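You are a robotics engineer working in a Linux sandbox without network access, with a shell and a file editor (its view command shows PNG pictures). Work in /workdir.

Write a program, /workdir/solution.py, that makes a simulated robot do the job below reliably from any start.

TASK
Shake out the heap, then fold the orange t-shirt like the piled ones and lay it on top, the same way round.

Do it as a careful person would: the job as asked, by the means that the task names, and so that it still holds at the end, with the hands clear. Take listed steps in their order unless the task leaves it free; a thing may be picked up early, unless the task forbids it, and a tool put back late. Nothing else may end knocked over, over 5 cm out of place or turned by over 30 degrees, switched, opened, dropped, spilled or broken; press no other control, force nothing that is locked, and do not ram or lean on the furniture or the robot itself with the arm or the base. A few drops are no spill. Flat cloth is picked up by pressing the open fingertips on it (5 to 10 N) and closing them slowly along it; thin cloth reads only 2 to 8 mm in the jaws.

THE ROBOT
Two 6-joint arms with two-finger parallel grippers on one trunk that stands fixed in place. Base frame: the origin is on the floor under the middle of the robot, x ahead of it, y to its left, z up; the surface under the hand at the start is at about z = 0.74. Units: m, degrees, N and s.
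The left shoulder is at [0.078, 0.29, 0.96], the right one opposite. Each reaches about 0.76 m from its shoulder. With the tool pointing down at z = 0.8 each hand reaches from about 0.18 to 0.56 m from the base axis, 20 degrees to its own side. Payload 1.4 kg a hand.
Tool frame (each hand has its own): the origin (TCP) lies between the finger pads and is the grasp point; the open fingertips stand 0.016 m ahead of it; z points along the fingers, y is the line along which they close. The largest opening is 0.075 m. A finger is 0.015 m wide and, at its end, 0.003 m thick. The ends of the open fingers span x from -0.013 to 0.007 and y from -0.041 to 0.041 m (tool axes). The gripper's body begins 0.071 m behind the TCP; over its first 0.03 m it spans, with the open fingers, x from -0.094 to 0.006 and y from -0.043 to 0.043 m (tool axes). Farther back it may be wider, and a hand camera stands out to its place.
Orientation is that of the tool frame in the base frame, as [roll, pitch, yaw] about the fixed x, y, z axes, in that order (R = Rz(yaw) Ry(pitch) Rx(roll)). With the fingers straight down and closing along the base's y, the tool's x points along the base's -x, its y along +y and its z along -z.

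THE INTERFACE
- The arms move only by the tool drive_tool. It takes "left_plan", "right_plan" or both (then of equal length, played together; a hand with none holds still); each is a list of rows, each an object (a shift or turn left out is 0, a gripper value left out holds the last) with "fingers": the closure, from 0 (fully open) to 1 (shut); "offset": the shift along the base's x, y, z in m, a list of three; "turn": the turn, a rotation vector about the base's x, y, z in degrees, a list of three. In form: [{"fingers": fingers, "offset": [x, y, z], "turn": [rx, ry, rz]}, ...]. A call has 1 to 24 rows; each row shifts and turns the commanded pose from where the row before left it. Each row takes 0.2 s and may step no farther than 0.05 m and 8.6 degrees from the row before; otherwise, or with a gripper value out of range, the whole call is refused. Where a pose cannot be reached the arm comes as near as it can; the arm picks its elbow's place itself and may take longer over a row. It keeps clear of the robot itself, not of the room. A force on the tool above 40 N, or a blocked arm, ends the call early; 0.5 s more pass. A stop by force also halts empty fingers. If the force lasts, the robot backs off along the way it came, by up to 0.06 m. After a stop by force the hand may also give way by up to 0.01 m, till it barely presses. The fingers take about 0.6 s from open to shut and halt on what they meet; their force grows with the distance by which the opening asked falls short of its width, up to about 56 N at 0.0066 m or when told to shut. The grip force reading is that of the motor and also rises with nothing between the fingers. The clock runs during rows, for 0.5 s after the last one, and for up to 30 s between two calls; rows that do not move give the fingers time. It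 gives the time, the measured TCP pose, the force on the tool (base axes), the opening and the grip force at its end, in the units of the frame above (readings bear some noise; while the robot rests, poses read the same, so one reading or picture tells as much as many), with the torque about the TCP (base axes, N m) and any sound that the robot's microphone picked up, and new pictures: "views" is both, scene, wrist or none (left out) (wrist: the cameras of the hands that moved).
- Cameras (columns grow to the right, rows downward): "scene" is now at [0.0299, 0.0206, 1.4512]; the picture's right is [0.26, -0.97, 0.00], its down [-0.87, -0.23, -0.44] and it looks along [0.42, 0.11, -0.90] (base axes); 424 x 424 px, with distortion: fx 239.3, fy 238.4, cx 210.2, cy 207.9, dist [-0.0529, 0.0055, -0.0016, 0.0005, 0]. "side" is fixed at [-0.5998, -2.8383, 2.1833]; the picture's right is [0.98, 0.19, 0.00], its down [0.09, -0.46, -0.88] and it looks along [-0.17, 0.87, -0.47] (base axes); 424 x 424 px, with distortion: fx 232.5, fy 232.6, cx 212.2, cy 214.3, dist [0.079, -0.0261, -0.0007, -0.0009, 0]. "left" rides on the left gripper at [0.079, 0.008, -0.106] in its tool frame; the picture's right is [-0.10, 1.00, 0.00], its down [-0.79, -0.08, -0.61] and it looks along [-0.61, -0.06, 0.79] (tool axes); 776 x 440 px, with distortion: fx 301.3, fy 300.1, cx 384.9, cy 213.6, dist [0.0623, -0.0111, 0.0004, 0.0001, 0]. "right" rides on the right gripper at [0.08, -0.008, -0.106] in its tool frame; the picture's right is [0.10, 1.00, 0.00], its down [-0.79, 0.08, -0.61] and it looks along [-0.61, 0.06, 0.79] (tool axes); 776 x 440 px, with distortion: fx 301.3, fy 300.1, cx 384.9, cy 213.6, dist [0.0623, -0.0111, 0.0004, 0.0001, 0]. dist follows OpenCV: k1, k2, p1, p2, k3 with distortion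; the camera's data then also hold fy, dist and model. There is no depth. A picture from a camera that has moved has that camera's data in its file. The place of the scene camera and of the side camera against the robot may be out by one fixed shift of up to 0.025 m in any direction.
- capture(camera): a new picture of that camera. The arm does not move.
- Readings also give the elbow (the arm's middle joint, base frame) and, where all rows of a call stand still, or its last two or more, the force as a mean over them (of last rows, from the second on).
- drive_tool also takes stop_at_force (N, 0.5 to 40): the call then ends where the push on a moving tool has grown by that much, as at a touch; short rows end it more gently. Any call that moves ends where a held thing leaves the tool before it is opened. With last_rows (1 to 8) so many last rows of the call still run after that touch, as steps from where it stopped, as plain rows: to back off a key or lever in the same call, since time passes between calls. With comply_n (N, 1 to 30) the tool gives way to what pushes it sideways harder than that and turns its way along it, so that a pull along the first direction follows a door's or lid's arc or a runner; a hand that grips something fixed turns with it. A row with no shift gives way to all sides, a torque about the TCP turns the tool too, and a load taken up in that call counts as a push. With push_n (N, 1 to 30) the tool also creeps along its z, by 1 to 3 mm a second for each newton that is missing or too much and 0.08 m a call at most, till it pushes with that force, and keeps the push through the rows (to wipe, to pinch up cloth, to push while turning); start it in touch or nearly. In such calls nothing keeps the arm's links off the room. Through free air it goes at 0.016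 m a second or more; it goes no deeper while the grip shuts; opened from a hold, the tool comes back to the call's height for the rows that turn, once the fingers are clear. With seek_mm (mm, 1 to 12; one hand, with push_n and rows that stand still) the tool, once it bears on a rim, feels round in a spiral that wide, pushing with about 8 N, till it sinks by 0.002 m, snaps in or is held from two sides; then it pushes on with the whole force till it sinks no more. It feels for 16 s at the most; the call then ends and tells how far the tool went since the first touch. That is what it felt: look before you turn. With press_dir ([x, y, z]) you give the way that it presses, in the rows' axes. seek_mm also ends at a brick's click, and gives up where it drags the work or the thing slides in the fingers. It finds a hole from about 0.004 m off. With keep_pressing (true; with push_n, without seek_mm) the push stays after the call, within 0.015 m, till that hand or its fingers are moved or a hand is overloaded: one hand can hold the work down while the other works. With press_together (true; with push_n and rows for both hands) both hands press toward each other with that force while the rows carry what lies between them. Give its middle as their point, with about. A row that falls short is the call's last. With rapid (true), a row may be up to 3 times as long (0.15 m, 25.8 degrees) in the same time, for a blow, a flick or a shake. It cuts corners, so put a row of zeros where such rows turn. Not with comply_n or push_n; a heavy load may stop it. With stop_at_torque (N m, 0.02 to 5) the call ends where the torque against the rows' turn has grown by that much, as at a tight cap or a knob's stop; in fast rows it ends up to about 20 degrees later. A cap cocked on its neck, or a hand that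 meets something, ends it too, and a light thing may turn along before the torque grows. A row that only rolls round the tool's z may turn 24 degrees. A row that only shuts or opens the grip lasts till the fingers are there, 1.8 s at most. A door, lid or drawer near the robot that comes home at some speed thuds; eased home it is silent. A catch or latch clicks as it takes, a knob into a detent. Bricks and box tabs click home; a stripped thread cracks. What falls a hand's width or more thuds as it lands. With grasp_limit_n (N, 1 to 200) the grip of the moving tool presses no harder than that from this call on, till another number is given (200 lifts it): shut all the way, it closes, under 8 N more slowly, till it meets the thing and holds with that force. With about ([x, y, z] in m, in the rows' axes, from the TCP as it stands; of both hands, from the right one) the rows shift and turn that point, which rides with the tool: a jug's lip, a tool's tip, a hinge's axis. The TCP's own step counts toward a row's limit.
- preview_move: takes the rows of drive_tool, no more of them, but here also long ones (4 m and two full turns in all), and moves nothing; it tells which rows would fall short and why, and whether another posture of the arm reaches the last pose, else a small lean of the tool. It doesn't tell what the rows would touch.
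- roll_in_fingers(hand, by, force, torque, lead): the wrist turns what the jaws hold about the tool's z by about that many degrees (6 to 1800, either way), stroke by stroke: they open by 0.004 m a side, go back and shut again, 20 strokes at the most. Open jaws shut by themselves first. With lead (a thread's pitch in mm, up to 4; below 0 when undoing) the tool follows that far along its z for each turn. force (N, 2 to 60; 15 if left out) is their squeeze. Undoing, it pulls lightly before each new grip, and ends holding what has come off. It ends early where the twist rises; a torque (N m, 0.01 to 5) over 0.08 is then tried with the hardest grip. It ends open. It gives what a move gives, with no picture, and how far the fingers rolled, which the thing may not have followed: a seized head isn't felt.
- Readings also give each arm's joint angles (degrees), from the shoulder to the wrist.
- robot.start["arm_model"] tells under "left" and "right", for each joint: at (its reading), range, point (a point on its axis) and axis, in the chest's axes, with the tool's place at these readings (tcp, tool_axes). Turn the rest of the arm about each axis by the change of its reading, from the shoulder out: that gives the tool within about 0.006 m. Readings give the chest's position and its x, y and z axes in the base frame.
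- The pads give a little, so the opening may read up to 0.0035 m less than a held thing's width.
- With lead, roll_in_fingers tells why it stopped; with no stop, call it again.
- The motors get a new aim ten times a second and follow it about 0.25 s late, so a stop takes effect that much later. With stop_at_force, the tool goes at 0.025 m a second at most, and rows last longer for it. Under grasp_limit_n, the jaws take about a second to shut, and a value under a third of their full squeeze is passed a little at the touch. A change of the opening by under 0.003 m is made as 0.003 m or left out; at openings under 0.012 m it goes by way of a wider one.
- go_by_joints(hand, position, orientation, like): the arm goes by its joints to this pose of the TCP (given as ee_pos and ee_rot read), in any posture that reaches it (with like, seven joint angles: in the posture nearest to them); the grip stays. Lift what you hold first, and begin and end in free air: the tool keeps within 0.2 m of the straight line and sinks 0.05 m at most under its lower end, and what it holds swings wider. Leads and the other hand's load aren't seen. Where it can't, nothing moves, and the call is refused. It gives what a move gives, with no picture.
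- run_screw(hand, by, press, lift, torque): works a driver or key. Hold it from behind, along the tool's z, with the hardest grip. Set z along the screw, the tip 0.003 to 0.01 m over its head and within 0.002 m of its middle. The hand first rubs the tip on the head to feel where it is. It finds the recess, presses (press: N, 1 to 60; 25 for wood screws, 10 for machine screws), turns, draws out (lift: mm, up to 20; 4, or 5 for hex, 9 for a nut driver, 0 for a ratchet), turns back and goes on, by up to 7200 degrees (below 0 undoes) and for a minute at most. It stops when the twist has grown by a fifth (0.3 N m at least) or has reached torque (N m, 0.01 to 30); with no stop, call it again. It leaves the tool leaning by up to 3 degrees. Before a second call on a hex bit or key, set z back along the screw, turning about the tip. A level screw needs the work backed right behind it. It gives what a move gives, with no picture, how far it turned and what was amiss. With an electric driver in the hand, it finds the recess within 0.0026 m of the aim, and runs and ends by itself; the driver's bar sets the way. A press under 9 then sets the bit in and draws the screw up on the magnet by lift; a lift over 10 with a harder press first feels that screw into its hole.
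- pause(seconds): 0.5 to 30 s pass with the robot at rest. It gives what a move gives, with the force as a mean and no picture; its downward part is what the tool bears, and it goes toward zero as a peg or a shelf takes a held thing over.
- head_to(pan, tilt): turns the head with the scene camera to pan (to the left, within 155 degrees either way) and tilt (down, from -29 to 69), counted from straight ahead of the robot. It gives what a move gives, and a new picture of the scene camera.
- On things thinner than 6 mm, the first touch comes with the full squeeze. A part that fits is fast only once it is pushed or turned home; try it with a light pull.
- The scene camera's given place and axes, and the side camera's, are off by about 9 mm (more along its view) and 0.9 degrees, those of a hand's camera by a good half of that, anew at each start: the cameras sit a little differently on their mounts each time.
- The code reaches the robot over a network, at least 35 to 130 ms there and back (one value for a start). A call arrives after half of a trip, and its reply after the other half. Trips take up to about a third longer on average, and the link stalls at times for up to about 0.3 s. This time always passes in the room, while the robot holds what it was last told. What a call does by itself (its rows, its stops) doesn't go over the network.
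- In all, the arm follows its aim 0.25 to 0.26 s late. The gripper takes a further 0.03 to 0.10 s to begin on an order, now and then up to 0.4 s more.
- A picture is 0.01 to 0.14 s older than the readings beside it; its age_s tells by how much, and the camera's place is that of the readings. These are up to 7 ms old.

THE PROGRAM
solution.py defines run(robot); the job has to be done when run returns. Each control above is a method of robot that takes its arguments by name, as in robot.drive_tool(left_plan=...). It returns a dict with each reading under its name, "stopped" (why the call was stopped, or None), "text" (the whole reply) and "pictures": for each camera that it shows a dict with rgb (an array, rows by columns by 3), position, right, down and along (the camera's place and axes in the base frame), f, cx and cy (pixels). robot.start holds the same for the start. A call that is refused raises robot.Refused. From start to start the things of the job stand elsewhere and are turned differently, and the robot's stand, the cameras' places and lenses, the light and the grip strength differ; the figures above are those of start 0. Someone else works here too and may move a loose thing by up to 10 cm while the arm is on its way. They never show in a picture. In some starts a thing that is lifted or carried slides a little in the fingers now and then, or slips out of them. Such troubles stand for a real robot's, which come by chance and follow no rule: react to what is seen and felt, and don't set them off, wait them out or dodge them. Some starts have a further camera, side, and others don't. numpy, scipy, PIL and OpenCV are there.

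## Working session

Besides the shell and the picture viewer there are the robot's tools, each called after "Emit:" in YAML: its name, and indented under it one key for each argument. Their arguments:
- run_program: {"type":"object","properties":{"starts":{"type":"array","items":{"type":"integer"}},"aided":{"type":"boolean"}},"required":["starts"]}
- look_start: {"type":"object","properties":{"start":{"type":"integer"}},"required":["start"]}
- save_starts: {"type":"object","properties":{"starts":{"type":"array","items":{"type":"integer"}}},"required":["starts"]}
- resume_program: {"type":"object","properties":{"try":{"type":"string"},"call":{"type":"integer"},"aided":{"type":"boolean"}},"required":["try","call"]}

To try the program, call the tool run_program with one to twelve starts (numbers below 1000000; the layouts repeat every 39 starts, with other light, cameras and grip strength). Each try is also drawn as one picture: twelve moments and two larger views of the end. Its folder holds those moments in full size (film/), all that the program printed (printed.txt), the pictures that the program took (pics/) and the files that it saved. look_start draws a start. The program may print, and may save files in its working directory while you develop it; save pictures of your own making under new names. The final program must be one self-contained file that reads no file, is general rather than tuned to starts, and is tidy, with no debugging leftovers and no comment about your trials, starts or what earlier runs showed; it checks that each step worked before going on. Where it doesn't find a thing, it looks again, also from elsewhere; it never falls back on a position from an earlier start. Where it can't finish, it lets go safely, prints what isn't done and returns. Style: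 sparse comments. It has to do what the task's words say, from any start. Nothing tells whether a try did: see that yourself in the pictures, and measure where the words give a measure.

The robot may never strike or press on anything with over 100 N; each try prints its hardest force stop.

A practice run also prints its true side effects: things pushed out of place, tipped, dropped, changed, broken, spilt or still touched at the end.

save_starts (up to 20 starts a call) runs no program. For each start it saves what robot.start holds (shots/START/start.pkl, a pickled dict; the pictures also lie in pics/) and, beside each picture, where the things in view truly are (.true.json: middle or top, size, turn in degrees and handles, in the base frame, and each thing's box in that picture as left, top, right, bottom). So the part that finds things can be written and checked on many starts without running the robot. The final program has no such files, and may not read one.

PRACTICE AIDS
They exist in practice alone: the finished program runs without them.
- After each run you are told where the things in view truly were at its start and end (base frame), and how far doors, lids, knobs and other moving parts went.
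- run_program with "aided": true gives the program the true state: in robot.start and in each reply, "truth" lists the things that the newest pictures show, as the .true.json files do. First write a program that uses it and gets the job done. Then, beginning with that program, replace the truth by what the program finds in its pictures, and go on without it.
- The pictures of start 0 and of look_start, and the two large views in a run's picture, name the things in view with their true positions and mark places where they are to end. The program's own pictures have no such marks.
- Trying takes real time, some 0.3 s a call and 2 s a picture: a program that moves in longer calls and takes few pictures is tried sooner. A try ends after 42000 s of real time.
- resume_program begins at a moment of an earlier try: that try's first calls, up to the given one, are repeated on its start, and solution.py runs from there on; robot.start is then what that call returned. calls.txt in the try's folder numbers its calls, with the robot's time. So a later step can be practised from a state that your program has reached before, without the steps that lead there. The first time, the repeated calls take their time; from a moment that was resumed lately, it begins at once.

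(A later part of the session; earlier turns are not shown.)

```bash
cd /workdir; ls; ls dev; wc -l dev/*.py; cat dev/mk.sh; cat dev/p1_base.py
```

```text
__pycache__
dev
m.png
m1.png
pics
runs
shots
solution.py
start0
top.png
cl.py
col.py
dbg.py
dry.py
dry2.py
e1.py
e10.py
e11.py
e12.py
e13.py
e2.py
e3.py
e4.py
e5.py
e6.py
e7.py
e8.py
e9.py
ev.py
fitc.py
fitc2.py
fitk.py
gp.py
kin.py
lib0.py
lib1.py
lib2.py
ly.py
mk.sh
mont.py
p1_base.py
p2_arm.py
p2_old.py
p3_old.py
p3_see.py
p4_023.py
p4_hang.py
p4_job.py
p4_old.py
pk.sh
probe.py
reach.py
reach2.py
reach3.py
sc.py
seq.py
sm.py
st.py
sv.py
t1.py
tops.py
tpl.py
v.py
vis.py
wfit.py
wp.py
x.py
     9 dev/cl.py
    21 dev/col.py
    70 dev/dbg.py
    47 dev/dry.py
     8 dev/dry2.py
    20 dev/e1.py
    45 dev/e10.py
    51 dev/e11.py
    40 dev/e12.py
    46 dev/e13.py
    11 dev/e2.py
    22 dev/e3.py
    44 dev/e4.py
    29 dev/e5.py
    24 dev/e6.py
    41 dev/e7.py
    43 dev/e8.py
    55 dev/e9.py
    13 dev/ev.py
    22 dev/fitc.py
    19 dev/fitc2.py
    14 dev/fitk.py
    17 dev/gp.py
    50 dev/kin.py
    51 dev/lib0.py
   124 dev/lib1.py
   138 dev/lib2.py
     9 dev/ly.py
    10 dev/mont.py
    71 dev/p1_base.py
   261 dev/p2_arm.py
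   228 dev/p2_old.py
   220 dev/p3_old.py
   247 dev/p3_see.py
   168 dev/p4_023.py
   205 dev/p4_hang.py
   204 dev/p4_job.py
   192 dev/p4_old.py
    18 dev/probe.py
    16 dev/reach.py
    13 dev/reach2.py
    24 dev/reach3.py
     2 dev/sc.py
    10 dev/seq.py
    13 dev/sm.py
    14 dev/st.py
    23 dev/sv.py
    21 dev/t1.py
     9 dev/tops.py
    37 dev/tpl.py
     1 dev/v.py
    28 dev/vis.py
    68 dev/wfit.py
    12 dev/wp.py
    57 dev/x.py
  3255 total
#!/bin/bash
cd /workdir; cat dev/p1_base.py dev/p2_arm.py dev/p3_see.py dev/p4_job.py > solution.py
[ "$1" = final ] || cat dev/dbg.py $@ >> solution.py
python3 -m py_compile solution.py && wc -l solution.py
"""Shakes out the orange t-shirt, folds it like the piled ones and lays it on their pile."""
import copy

import cv2
import numpy as np
from scipy.ndimage import binary_fill_holes, distance_transform_edt
from scipy.optimize import least_squares
from scipy.spatial.distance import cdist
from scipy.spatial.transform import Rotation

HANDS = ('left', 'right')
SIDE = {'left': 1, 'right': -1}
UP = np.array([0., 0., 1.])
TABLE = 0.74
PILE_TOP = 0.804
TIP = 0.016


class Failed(Exception):
    """A step did not work."""


def vec(*values):
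    return np.array(values, float)


def dot(a, b):
    return (a * b).sum(-1, keepdims=True)


def unit(degrees):
    return vec(np.cos(np.radians(degrees)), np.sin(np.radians(degrees)), 0)


def turn(degrees):
    return Rotation.from_rotvec(np.array(degrees, float), degrees=True).as_matrix()


def turn_between(start, end):
    return Rotation.from_matrix(end @ start.T).as_rotvec(degrees=True)


def facing(heading, lean=0, tilt=0):
    """Fingers down, closing across the heading; lean swings them ahead, tilt to the left."""
    return turn([0, 0, heading]) @ turn([tilt, 0, 0]) @ turn([0, -lean, 0]) @ np.diag([-1., 1, -1])


class Frame:
    """A place on the table, with its first axis toward the collar and its second to the left."""

    def __init__(self, x, y, angle):
        self.x, self.y, self.angle = x, y, angle
        self.axes = np.array([unit(angle), unit(angle + 90), UP])

    def __call__(self, along, across, z=0.):
        return self.world(vec(along, across, z))

    def world(self, points):
        return vec(self.x, self.y, 0) + points @ self.axes

    def local(self, points):
        return (points - vec(self.x, self.y, 0)) @ self.axes.T

    def moved(self, along=0., across=0., angle=0.):
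        return Frame(*self(along, across)[:2], self.angle + angle)

    def toward(self, other, share):
        return Frame(*(a + (b - a) * share for a, b in
                       ((self.x, other.x), (self.y, other.y), (self.angle, other.angle))))
```

```bash
cd /workdir; cat dev/p2_arm.py
```

```text
# ---------------------------------------------------------------- arms

LINKS = (0.264, 0.2522, 0.0739, 0.1825)
KINK = 13.75
JOINT_LOW, JOINT_HIGH = vec(-150, -84, 30, -83, -70, -112), vec(150, 114, 165, 83, 70, 112)
STIFFNESS = vec(80, 78, 80, 15, 12, 12)
RADII = vec(*[.035] * 4, .05, .04, .04, .04, .045, .035, .04, .035, .04, .05, .03, .025)
WRIST, BULKY = slice(8, 11), [-4, -3, -1]
# Balls round a hand (tool axes from the fingertips, and radius), which must clear the trunk's front beam.
HULL = np.array([(-.075, .041, -.078, .027), (-.075, -.041, -.078, .027), (-.008, .016, -.076, .05),
                 (-.008, -.016, -.076, .05), (.097, 0, -.13, .01), (-.012, 0, -.037, .049), (-.042, 0, -.193, .032)])
BEAM_FRONT, BEAM_BOTTOM, BEAM_TOP = .161, .8, .858
LEEWAY = np.array([(lean, tilt, yaw) for lean in range(-40, 41, 5) for tilt in range(-45, 46, 9)
                   for yaw in range(-30, 31, 10)], float)


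class Posture:
    """Joints and covering balls of an arm with its fingertips at tip; takes many attitudes at once."""

    def __init__(self, hand, tip, attitude):
        x, z = attitude[..., 0], attitude[..., 2]
        base = vec(.06, .3 * SIDE[hand], .96)
        wrist = tip - LINKS[3] * z - .044 * x
        out = (wrist - base) * vec(1, 1, 0)
        out /= np.sqrt(dot(out, out))
        across = np.cross(UP, out)
        last = z - across * dot(z, across)
        last /= np.sqrt(dot(last, last))
        normal = np.cross(last, across)
        shoulder, knuckle = base + .02 * out, wrist - LINKS[2] * last
        span = np.sqrt(dot(knuckle - shoulder, knuckle - shoulder))

        def pitch(v):
            return np.arctan2(dot(v, out), v[..., 2:]) % (2 * np.pi)

        bend = (LINKS[0] ** 2 + span ** 2 - LINKS[1] ** 2) / (2 * LINKS[0] * span)
        upper = pitch(knuckle - shoulder) - np.arccos(np.clip(bend, -1, 1))
        elbow = shoulder + LINKS[0] * (out * np.sin(upper) + UP * np.cos(upper))
        fore = pitch(knuckle - elbow)
        self.joints = vec(0, 0, KINK, -KINK, 0, 0) + np.degrees(np.concatenate(
            [np.arctan2(out[..., 1:2], out[..., :1]), upper, fore - upper, pitch(last) - fore,
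             np.arcsin(dot(z, across)), np.arctan2(dot(np.cross(x, normal), z), -dot(normal, x))], -1))
        self.slack = (np.minimum(self.joints - JOINT_LOW, JOINT_HIGH - self.joints).min(-1)
                      - 1e3 * np.maximum(span[..., 0] - LINKS[0] - LINKS[1], 0))
        self.balls = np.stack([
            *(a + (b - a) * t for a, b in ((shoulder, elbow), (elbow, knuckle)) for t in (0, .25, .5, .75)),
            knuckle, wrist + .04 * normal, wrist + .07 * normal, wrist + .035 * z, tip - .13 * z - .044 * x,
            tip - .11 * z - .05 * x, tip - .05 * z, tip - .122 * z + .08 * x], -2)
        hull = np.concatenate([self.balls[..., WRIST, :], tip + HULL[:, :3] @ np.swapaxes(attitude, -1, -2)], -2)
        nearest = np.clip(hull, (-1, -1, BEAM_BOTTOM), (BEAM_FRONT, 1, BEAM_TOP))
        self.clearance = (np.linalg.norm(hull - nearest, axis=-1) - np.r_[RADII[WRIST], HULL[:, 3]]).min(-1)
        self.pivots = [base, shoulder, elbow, knuckle, wrist, wrist]
        self.hinges = [UP, across, across, across, normal, z]


def pose_of(hand, joints):
    out, across = unit(joints[0]), unit(joints[0] + 90)
    upper, fore, last = (out * np.sin(a) + UP * np.cos(a) for a in
                         np.radians(np.cumsum(joints[1:4]) - vec(0, KINK, 0)))
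    z = last * np.cos(np.radians(joints[4])) + across * np.sin(np.radians(joints[4]))
    x = turn(z * joints[5]) @ np.cross(across, last)
    wrist = vec(.06, .3 * SIDE[hand], .96) + .02 * out + vec(*LINKS[:3]) @ np.array([upper, fore, last])
    return wrist + LINKS[3] * z + .044 * x, np.column_stack([x, np.cross(z, x), z])


def pressing(hand, tip, attitude, force):
    """The command under which the soft joints press the fingertips down at tip with that force."""
    arm = Posture(hand, tip, attitude)
    hinges = np.array(arm.hinges)
    levers = np.cross(hinges, tip - np.array(arm.pivots))
    give = levers @ (-force * UP) / STIFFNESS
    return tip + give @ levers, turn(np.degrees(give @ hinges)) @ attitude


def gaps(left, right):
    apart = cdist(left.reshape(-1, 3), right.reshape(-1, 3)).reshape(*left.shape[:2], *right.shape[:2])
    return (apart - RADII[:, None, None] - RADII).min((1, 3))


def attitudes(hand, tips, wish, level, pile):
    """The least costly attitudes near the wished one at all tips: costs, attitudes and balls at each tip."""
    leeway = LEEWAY[LEEWAY[:, 1] == 0] if level else LEEWAY
    options = (turn(np.outer(leeway[:, 2], UP)) @ wish @ turn(np.outer(leeway[:, 0], [0, -1, 0]))
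               @ turn(np.outer(leeway[:, 1], [1, 0, 0])))
    cost = leeway ** 2 @ vec(1, 1, 4 if level else 2)
    arms = [Posture(hand, tip, options) for tip in tips]
    for arm in arms:
        bulky = arm.balls[:, BULKY]
        ground = TABLE + .01
        if pile is not None:
            ground = np.where(np.linalg.norm(pile.local(bulky)[..., :2], axis=-1) < .14, PILE_TOP + .01, ground)
        above = (bulky[..., 2] - RADII[BULKY] - ground).min(1)
        cost = (cost + 1e3 * np.maximum((7 if level else 2) - arm.slack, 0)
                + 1e6 * np.maximum(-np.minimum(above, arm.clearance - .01), 0))
    best = np.argsort(cost)[:200]
    return cost[best], options[best], [arm.balls[best] for arm in arms]


def arrange(wish, *others, level=False, pile=None):
    """Keeps the fingertips where wished and turns the hands so that the arms get there, and to the other poses."""
    options = [attitudes(hand, [poses[hand][0] for poses in (wish, *others)], wish[hand][1], level, pile)
               for hand in wish]
    total = options[0][0]
    if len(wish) == 2:
        apart = np.min(list(map(gaps, options[0][2], options[1][2])), 0)
        total = total[:, None] + options[1][0] + 2e5 * np.maximum(.036 - apart, 0)
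    picks = np.unravel_index(total.argmin(), total.shape)
    return {hand: (wish[hand][0], option[1][i]) for hand, option, i in zip(wish, options, picks)}


def shifted(poses, offset):
    return {hand: (tip + (offset[hand] if isinstance(offset, dict) else offset), attitude)
            for hand, (tip, attitude) in poses.items()}


def parted(poses, distance):
    """The poses with each hand that much farther from the other one."""
    line = poses['left'][0] - poses['right'][0]
    return shifted(poses, {hand: line / np.linalg.norm(line) * distance * SIDE[hand] for hand in HANDS})


def jaws(poses, opening):
    """The poses at which the lower fingertips of tilted jaws, that far open, lie at the given ones."""
    return shifted(poses, {hand: attitude[:, 1] * np.sign(attitude[2, 1]) * opening / 2
                           for hand, (_, attitude) in poses.items()})


class Arms:
    """Moves the hands by poses: {hand: (fingertip position, attitude)}."""

    PARKED = {'left': (vec(.25, .52, .96), facing(0, 10)), 'right': (vec(.2, -.58, .98), facing(-40))}

    def __init__(self, robot):
        self.robot, self.reading = robot, robot.start
        self.aim = {hand: self.pose(hand) for hand in HANDS}

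    def pose(self, hand):
        attitude = Rotation.from_euler('xyz', self.reading[hand + '_ee_rot'], degrees=True).as_matrix()
        return np.array(self.reading[hand + '_ee_pos']) + TIP * attitude[:, 2], attitude

    def holds(self, hand):
        return .0004 < self.reading[hand + '_finger_gap'] < .02

    def play(self, steps, openings=None, views=None, **options):
        """Runs one row a step and returns how many steps were left undone."""
        for first in range(0, len(steps), 24):
            plans = {hand + '_plan': [] for hand in steps[0]}
            for i, step in enumerate(steps[first:first + 24], first):
                for hand, (tip, attitude) in step.items():
                    tip0, attitude0 = self.aim[hand]
                    row = {'offset': (tip - tip0 - TIP * (attitude - attitude0)[:, 2]).tolist(),
                           'turn': turn_between(attitude0, attitude).tolist()}
                    if openings is not None:
                        row['fingers'] = float(1 - openings[min(i, len(openings) - 1)] / .075)
                    plans[hand + '_plan'].append(row)
                    self.aim[hand] = tip, attitude
            if views and first + 24 >= len(steps):
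                options['views'] = views
            self.reading = self.robot.drive_tool(**plans, **options)
            if self.reading['stopped'] or 'short by' in self.reading['text']:
                self.aim.update({hand: self.pose(hand) for hand in steps[0]})
                return len(steps) - first
        return 0

    def route(self, ways, speed, rate=40):
        keys = [{hand: self.aim[hand] for hand in ways[0]}, *ways]
        turns = [{h: turn_between(a[h][1], b[h][1]) for h in b} for a, b in zip(keys, ways)]
        times = np.cumsum([0] + [
            max(max(np.linalg.norm(b[h][0] - a[h][0]) / speed, np.linalg.norm(t[h]) / rate, 1e-6) for h in b)
            for a, b, t in zip(keys, ways, turns)])
        steps = []
        for now in np.linspace(0, times[-1], int(times[-1] / .2) + 2)[1:]:
            i = min(np.searchsorted(times, now), len(ways)) - 1
            share = (now - times[i]) / (times[i + 1] - times[i])
            steps.append({h: (tip + (ways[i][h][0] - tip) * share, turn(turns[i][h] * share) @ attitude)
                          for h, (tip, attitude) in keys[i].items()})
        return steps

    def go(self, *ways, speed=.2, rest=0, **options):
        steps = self.route(ways, speed)
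        return not self.play(steps + steps[-1:] * rest, **options)

    def travel(self, goal, **options):
        """Goes through free air by even turns of the joints."""
        for _ in range(2):
            ends = {h: (Posture(h, *self.aim[h]).joints, Posture(h, *goal[h]).joints) for h in goal}
            ways = [{h: pose_of(h, a + (b - a) * share) for h, (a, b) in ends.items()}
                    for share in np.linspace(0, 1, 13)[1:-1]]
            if self.go(*ways, goal, speed=.235, **options):
                return
        raise Failed('the hands could not get to their place')

    def park(self, **options):
        self.travel(self.PARKED, **options)

    def carry(self, *ways, speed=.18, **options):
        """Follows the ways with cloth in both hands, and goes on after a mere hitch."""
        for _ in range(3):
            done = self.go(*ways, speed=speed, **options)
            if not all(map(self.holds, HANDS)):
                raise Failed('the shirt slipped out of the fingers')
            if done:
                return
            distance = [sum(np.linalg.norm(way[h][0] - self.aim[h][0]) for h in HANDS) for way in ways]
            ways = ways[min(np.argmin(distance) + 1, len(ways) - 1):]
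        if distance[-1] > .04:
            raise Failed('the hands could not carry the shirt on')

    def press(self, poses, force=6, **options):
        """Lowers the fingertips on to what lies under them; the force may be given for each hand."""
        poses = dict(poses)
        force = force if isinstance(force, dict) else dict.fromkeys(poses, force)
        for _ in range(4):
            if not self.go({hand: pressing(hand, *pose, force[hand]) for hand, pose in poses.items()},
                           speed=.07, rest=2, **options):
                return False
            excess = {hand: self.reading.get(hand + '_mean force', self.reading[hand + '_force'])[2] - force[hand]
                      for hand in poses}
            wrong = [hand for hand in poses if not -1.5 < excess[hand] < 8]
            if not wrong:
                break
            for hand in wrong:
                tip, attitude = poses[hand]
                poses[hand] = vec(*tip[:2], self.pose(hand)[0][2] - (.002 if excess[hand] < 0 else 0)), attitude
        return True

    def pinch(self, poses, opening):
        """Presses the open fingertips on the cloth and closes them along it."""
        self.go(shifted(poses, UP * .035), openings=[opening])
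        if not self.press(poses):
            return False
        self.play([shifted(self.aim, UP * .0015 * (i % 2)) for i in range(7)],
                  openings=[*np.linspace(opening, .015, 6)[1:], 0])
        return all(map(self.holds, HANDS))

    def let_go(self):
        self.play([self.aim], openings=[.03])
        back = shifted(self.aim, {hand: -.035 * attitude[:, 2] for hand, (_, attitude) in self.aim.items()})
        self.go(arrange(back), arrange(shifted(parted(back, .025), UP * .07)), speed=.12)


    def clasp(self, poses, opening, depth):
        """Slides the lower fingertips, which start at poses, under two opposite edges and shuts the jaws there."""
        self.go(jaws(shifted(poses, UP * .03), opening), openings=[opening])
        if not self.press(jaws(poses, opening), force=3):
            return False
        start = {hand: (vec(*tip[:2], self.pose(hand)[0][2] - abs(attitude[2, 1]) * opening / 2), attitude)
                 for hand, (tip, attitude) in poses.items()}
        end = parted(start, -depth)
        self.go(jaws(shifted(start, -UP * .002), opening), jaws(shifted(end, -UP * .002), opening), speed=.04)
        openings = [*np.linspace(opening, .015, 6)[1:], 0, 0]
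        self.play([jaws(end, max(width, .01)) for width in openings], openings=openings)
        return all(map(self.holds, HANDS))

    def unclasp(self):
        lower = jaws(self.aim, -.01)
        self.play([jaws(lower, width) for width in (.02, .03, .03)], openings=[.02, .03])
        out = arrange(shifted(parted(self.aim, .04), UP * .012))
        self.go(out, speed=.06)
        self.go(arrange(shifted(parted(out, .01), UP * .1)), speed=.15)
```

```bash
cd /workdir; cat dev/p3_see.py
```

```text
# ---------------------------------------------------------------- sight

def outline(corners, z, step=.005):
    """Points along a closed line of (along, across) corners, and the normals on its left."""
    points, normals = [], []
    for a, b in zip(corners, np.roll(corners, -1, 0)):
        length = np.linalg.norm(b - a)
        count = max(1, int(length / step))
        points += [[*(a + (b - a) * (i + .5) / count), z] for i in range(count)]
        normals += [vec(a[1] - b[1], b[0] - a[0], 0) / length] * count
    return np.array(points), np.array(normals)


def joined(*outlines):
    return tuple(np.vstack(parts) for parts in zip(*outlines))


# The shirt's frame has its origin in the star on the chest.
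HEM, NECK, COLLAR = -.219, .125, .141
HALF = [(HEM, .135), (-.015, .135), (-.03, .169), (.045, .216), (.103, .113), (.13, .056), (.141, .047),
        (.129, .025)]
SHIRT = np.array(HALF + [(NECK, 0)] + [(a, -b) for a, b in HALF[::-1]])
STAR = np.array([unit(36 * i)[:2] * (.016 if i % 2 else .04) for i in range(10)])
FOLDED = np.array([(-.083, .062), (-.072, .068), (-.022, .077), (.048, .079), (.066, .075), (.079, .054),
                   (.089, .048), (.083, .03), (.079, 0), (.081, -.02), (.088, -.037), (.078, -.043),
                   (.075, -.062), (.066, -.073), (.05, -.079), (-.064, -.075), (-.077, -.066),
                   (-.083, -.04), (-.087, 0)])
FLAT_EDGES = joined(outline(SHIRT, TABLE + .004), outline(STAR, TABLE + .007))
BODY_EDGES = [part[[along > -.17 and abs(across) < .136 for along, across, _ in outline(SHIRT, 0)[0]]]
              for part in outline(SHIRT, TABLE + .004)]
PILE_EDGES = outline(FOLDED, PILE_TOP - .01)
# A colour is its strong channel, its weak one and the least log ratio of the two.
ORANGE, TEAL = (0, 2, .48), (1, 0, .37)
CELL = .002
GRID = np.stack(np.meshgrid(np.arange(.13, .75, CELL), np.arange(-.64, .6, CELL), [0.], indexing='ij'),
                -1)[:, :, 0]


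class View:
    """A picture with its camera."""

    def __init__(self, picture):
        self.position = np.array(picture['position'], float)
        self.axes = np.array([picture[key] for key in ('right', 'down', 'along')], float).T
        self.focal = vec(picture['f'], picture.get('fy', picture['f']))
        self.centre = vec(picture['cx'], picture['cy'])
        self.lens = picture.get('dist', np.zeros(5))
        self.rgb = cv2.GaussianBlur(picture['rgb'].astype(np.float32), (0, 0), .6) + 3

    def moved(self, change, pivot):
        view, rotation = copy.copy(self), turn(change[3:])
        view.position = pivot + rotation @ (self.position - pivot) + change[:3]
        view.axes = rotation @ self.axes
        return view

    def project(self, points):
        seen = (points - self.position) @ self.axes
        x, y = np.moveaxis(seen[..., :2] / np.maximum(seen[..., 2:], 1e-3), -1, 0)
        k1, k2, p1, p2 = self.lens[:4]
        r = np.minimum(x * x + y * y, 3)
        gain = 1 + k1 * r + k2 * r * r
        return self.centre + self.focal * np.stack([x * gain + 2 * p1 * x * y + p2 * (r + 2 * x * x),
                                                    y * gain + 2 * p2 * x * y + p1 * (r + 2 * y * y)], -1)

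    def sample(self, points):
        pixels = self.project(points).astype(np.float32)
        return cv2.remap(self.rgb, pixels, None, cv2.INTER_LINEAR, borderValue=(np.nan,) * 3)

    def tint(self, colour, points):
        """By how much the colour passes its test at the points, allowing for glare, and its chroma."""
        rgb = self.sample(points)
        strong, weak = rgb[..., colour[0]], rgb[..., colour[1]]
        return np.log(strong / weak) + np.clip(strong / 130 - 1.83, 0, 1) - colour[2], strong - weak

    def cover(self, colour, z):
        """Over GRID at height z: 1 where the colour shows, -1 where another does, 0 where unseen."""
        return np.nan_to_num(np.sign(self.tint(colour, GRID + UP * z)[0]))

    def edges(self, colour, points, normals, reach):
        """Where the colour ends along each normal: which were found, their pixels, the pixel normals."""
        offsets = np.linspace(-reach, reach, 41)
        level, chroma = self.tint(colour, points[:, None] + normals[:, None] * offsets[:, None])
        width = int(np.clip(.05 / reach, 2, 8))
        crossing = (level[:, :-2 * width] > 0) & (level[:, 2 * width:] < 0)
        drop = np.where(crossing, np.nan_to_num(chroma[:, :-2 * width] - chroma[:, 2 * width:]), 0)
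        middle = offsets[width:-width]
        best = middle[(drop * (1 - .5 * np.abs(middle) / reach)).argmax(1)]
        weight = np.maximum(drop, 0) ** 2 * (np.abs(middle - best[:, None]) < .004)
        found = drop.max(1) > 12
        spots = points + normals * ((weight @ middle) / (weight.sum(1) + 1e-9))[:, None]
        pixels = self.project(spots)
        tangent = self.project(spots + np.cross(UP, normals) * 1e-3) - pixels
        return found, pixels[found], (tangent[:, ::-1] * vec(1, -1) / np.sqrt(dot(tangent, tangent)))[found]


def hand_view(picture, tip, attitude, opening):
    """A hand's view, set right on its mount by the fingertips that it shows, with the fingers blanked."""
    view = View(picture)
    ends = tip + np.outer([-1, 1], attitude[:, 1] * (opening / 2 + .0025)) + attitude[:, 0] * .004
    seen = []
    for column, row in view.project(ends).round().astype(int):
        patch = view.rgb[row - 45:row + 45, column - 35:column + 35]
        behind, finger = patch[:8].reshape(-1, 3), patch[-8:].reshape(-1, 3)
        finger = finger[np.argsort(finger.sum(1))[:100]].mean(0)
        behind = np.median(behind, 0)
        dark = biggest((patch - (behind + finger) / 2) @ (behind - finger) < 0)
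        top = dark.any(1).argmax()
        seen.append([column - 35 + np.nonzero(dark[top:top + 3])[1].mean(), row - 45 + top] if top
                    else [np.nan] * 2)
    if np.isfinite(seen).all():
        def misfit(x):
            return np.r_[(view.moved(np.r_[x * .005, 0, 0, 0], tip).project(ends) - seen).ravel(), x]
        fit = least_squares(misfit, np.zeros(3))
        if fit.cost < 15:
            view = view.moved(np.r_[fit.x * .005, 0, 0, 0], tip)
    (left, row), (right, _) = view.project(ends)
    rows, columns = np.indices(view.rgb.shape[:2])
    view.rgb[rows > row - 14 + .8 * np.maximum(np.maximum(left - 15 - columns, columns - right - 15), 0)] = np.nan
    return view


def biggest(mask):
    count, labels, stats, _ = cv2.connectedComponentsWithStats(mask.astype(np.uint8), connectivity=4)
    return labels == 1 + stats[1:, 4].argmax() if count > 1 else mask


def drawn(corners, frame):
    cells = (frame.world(np.c_[corners, np.zeros(len(corners))]) - GRID[0, 0])[:, 1::-1] / CELL
    mask = np.zeros(GRID.shape[:2], np.uint8)
    return cv2.fillPoly(mask, [np.round(cells * 16).astype(np.int32)], 1, shift=4) > 0


def overlap(a, b):
    return (a & b).sum() / max((a | b).sum(), 1)


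def adjust(views, things, reaches=(.02, .012, .008, .006)):
    """Fits cameras and things to the edges seen.

    views: (view, pivot, spread of its six errors); things: (colour, edges, frame).
    """
    def state(x):
        cameras, places = x[:6 * len(views)].reshape(-1, 6), x[6 * len(views):].reshape(-1, 3)
        return ([view.moved(c * spread, pivot) for (view, pivot, spread), c in zip(views, cameras)],
                [frame.moved(*(p * vec(.03, .03, 10))) for (_, _, frame), p in zip(things, places)])

    def misfit(x):
        cameras, frames = state(x)
        return np.concatenate([x] + [
            dot(cameras[i].project(frames[j].world(things[j][1][0][found])) - pixels, normals)[:, 0]
            * 200 / cameras[i].rgb.shape[1] for i, j, (found, pixels, normals) in matches])

    x = np.zeros(6 * len(views) + 3 * len(things))
    for reach in reaches:
        cameras, frames = state(x)
        matches = [(i, j, camera.edges(colour, frames[j].world(points), normals @ frames[j].axes, reach))
                   for i, camera in enumerate(cameras) for j, (colour, (points, normals), _) in enumerate(things)]
        x = least_squares(misfit, x, loss='soft_l1', xtol=1e-3, max_nfev=12).x
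    return state(x)


def locate(view, colour, edges, frame):
    return adjust([(view, view.position, np.zeros(6))], [(colour, edges, frame)])[1][0]


def best_turn(mask, corners, middle):
    angle = max(range(-180, 180, 4), key=lambda a: overlap(mask, drawn(corners, Frame(*middle[:2], a))))
    return Frame(*middle[:2], angle)


def find_pile(view):
    top = biggest(view.cover(TEAL, PILE_TOP - .01) > 0)
    if not .018 < top.sum() * CELL ** 2 < .032:
        return None
    rough = best_turn(top, FOLDED, GRID[top].mean(0))
    fits = [locate(view, TEAL, PILE_EDGES, rough.moved(angle=angle)) for angle in (0, 90, 180, -90)]
    pile = max(fits, key=lambda frame: overlap(top, drawn(FOLDED, frame)))
    return Frame(pile.x, pile.y, (pile.angle + 180) % 360 - 180)


class Shirt:
    """What a view shows of the shirt on the table."""

    def __init__(self, view):
        self.view = view
        cloth = biggest(view.cover(ORANGE, TABLE + .007) > 0)
        self.mask = binary_fill_holes(cloth)
        self.area = self.mask.sum() * CELL ** 2
        star = biggest(self.mask & ~cloth)
        self.star = GRID[star].mean(0) if .0009 < star.sum() * CELL ** 2 < .003 else None

    def spread(self):
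        """Its frame if it lies open with the front up."""
        if self.star is None:
            return None
        frame = locate(self.view, ORANGE, FLAT_EDGES, best_turn(self.mask, SHIRT, self.star))
        return frame if overlap(self.mask, drawn(SHIRT, frame)) > .75 else None

    def face_down(self):
        """Its frame, with the first axis toward the hem, if it lies open."""
        middle = GRID[self.mask].mean(0)
        frame = best_turn(self.mask, SHIRT + (.034, 0), middle).moved(.034)
        frame = locate(self.view, ORANGE, BODY_EDGES, frame)
        return Frame(frame.x, frame.y, frame.angle % 360 - 180)

    def cuff(self, frame, side, inset):
        """A place that far inside the middle of a sleeve's end."""
        cells = frame.local(GRID[self.mask])[:, :2]
        sleeve = cells[(side * cells[:, 1] > .145) & (cells[:, 0] < .05)]
        if len(sleeve) * CELL ** 2 < .0008:
            return None
        way = sleeve.mean(0) - (-.045, side * .115)
        way /= np.linalg.norm(way)
        line = (sleeve - sleeve.mean(0)) @ vec(way, (-way[1], way[0])).T
        return sleeve.mean(0) + way * (line[np.abs(line[:, 1]) < .01, 0].max() - inset)

    def edge(self, frame, along, side):
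        """How far the cloth goes to that side at this place on the first axis."""
        return self.reach(frame.moved(angle=90), -along, side)

    def reach(self, frame, across, sign):
        """How far the cloth goes toward the collar (sign 1) or the hem (sign -1) on that line."""
        cells = frame.local(GRID[self.mask])
        along = cells[np.abs(cells[:, 1] - across) < .008, 0] * sign
        return sign * np.percentile(along, 99.5) if len(along) else 0.

    def box(self, angle, top):
        """The middle of the folded shirt, turned nearly by angle, with its half length and half width."""
        cells = GRID[binary_fill_holes(self.view.cover(ORANGE, top) > 0) & self.mask]
        frame = Frame(*cells.mean(0)[:2], angle)
        for _ in range(3):
            local = frame.local(cells)
            stations = np.linspace(*np.percentile(local[:, 0], [12, 85]), 9)
            sides = np.array([np.percentile(local[np.abs(local[:, 0] - a) < .006, 1], [0, 100]) for a in stations])
            slope, across = np.polyfit(stations, sides.mean(1), 1)
            ends = np.percentile(local[np.abs(local[:, 1]) < .06, 0], [.3, 99.7])
            frame = frame.moved(ends.mean(), across, np.degrees(slope))
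        return frame, np.ptp(ends) / 2, np.diff(sides).mean() / 2


def offset_between(scene, hand, colour, z):
    """How far the hand's view puts a thing from where the scene's view does."""
    a, b = (view.cover(colour, z).astype(np.float32) for view in (scene, hand))
    score = cv2.matchTemplate(a, b[35:-35, 35:-35], cv2.TM_CCORR)
    return vec(*(35 - np.array(np.unravel_index(score.argmax(), score.shape))) * CELL, 0)
```

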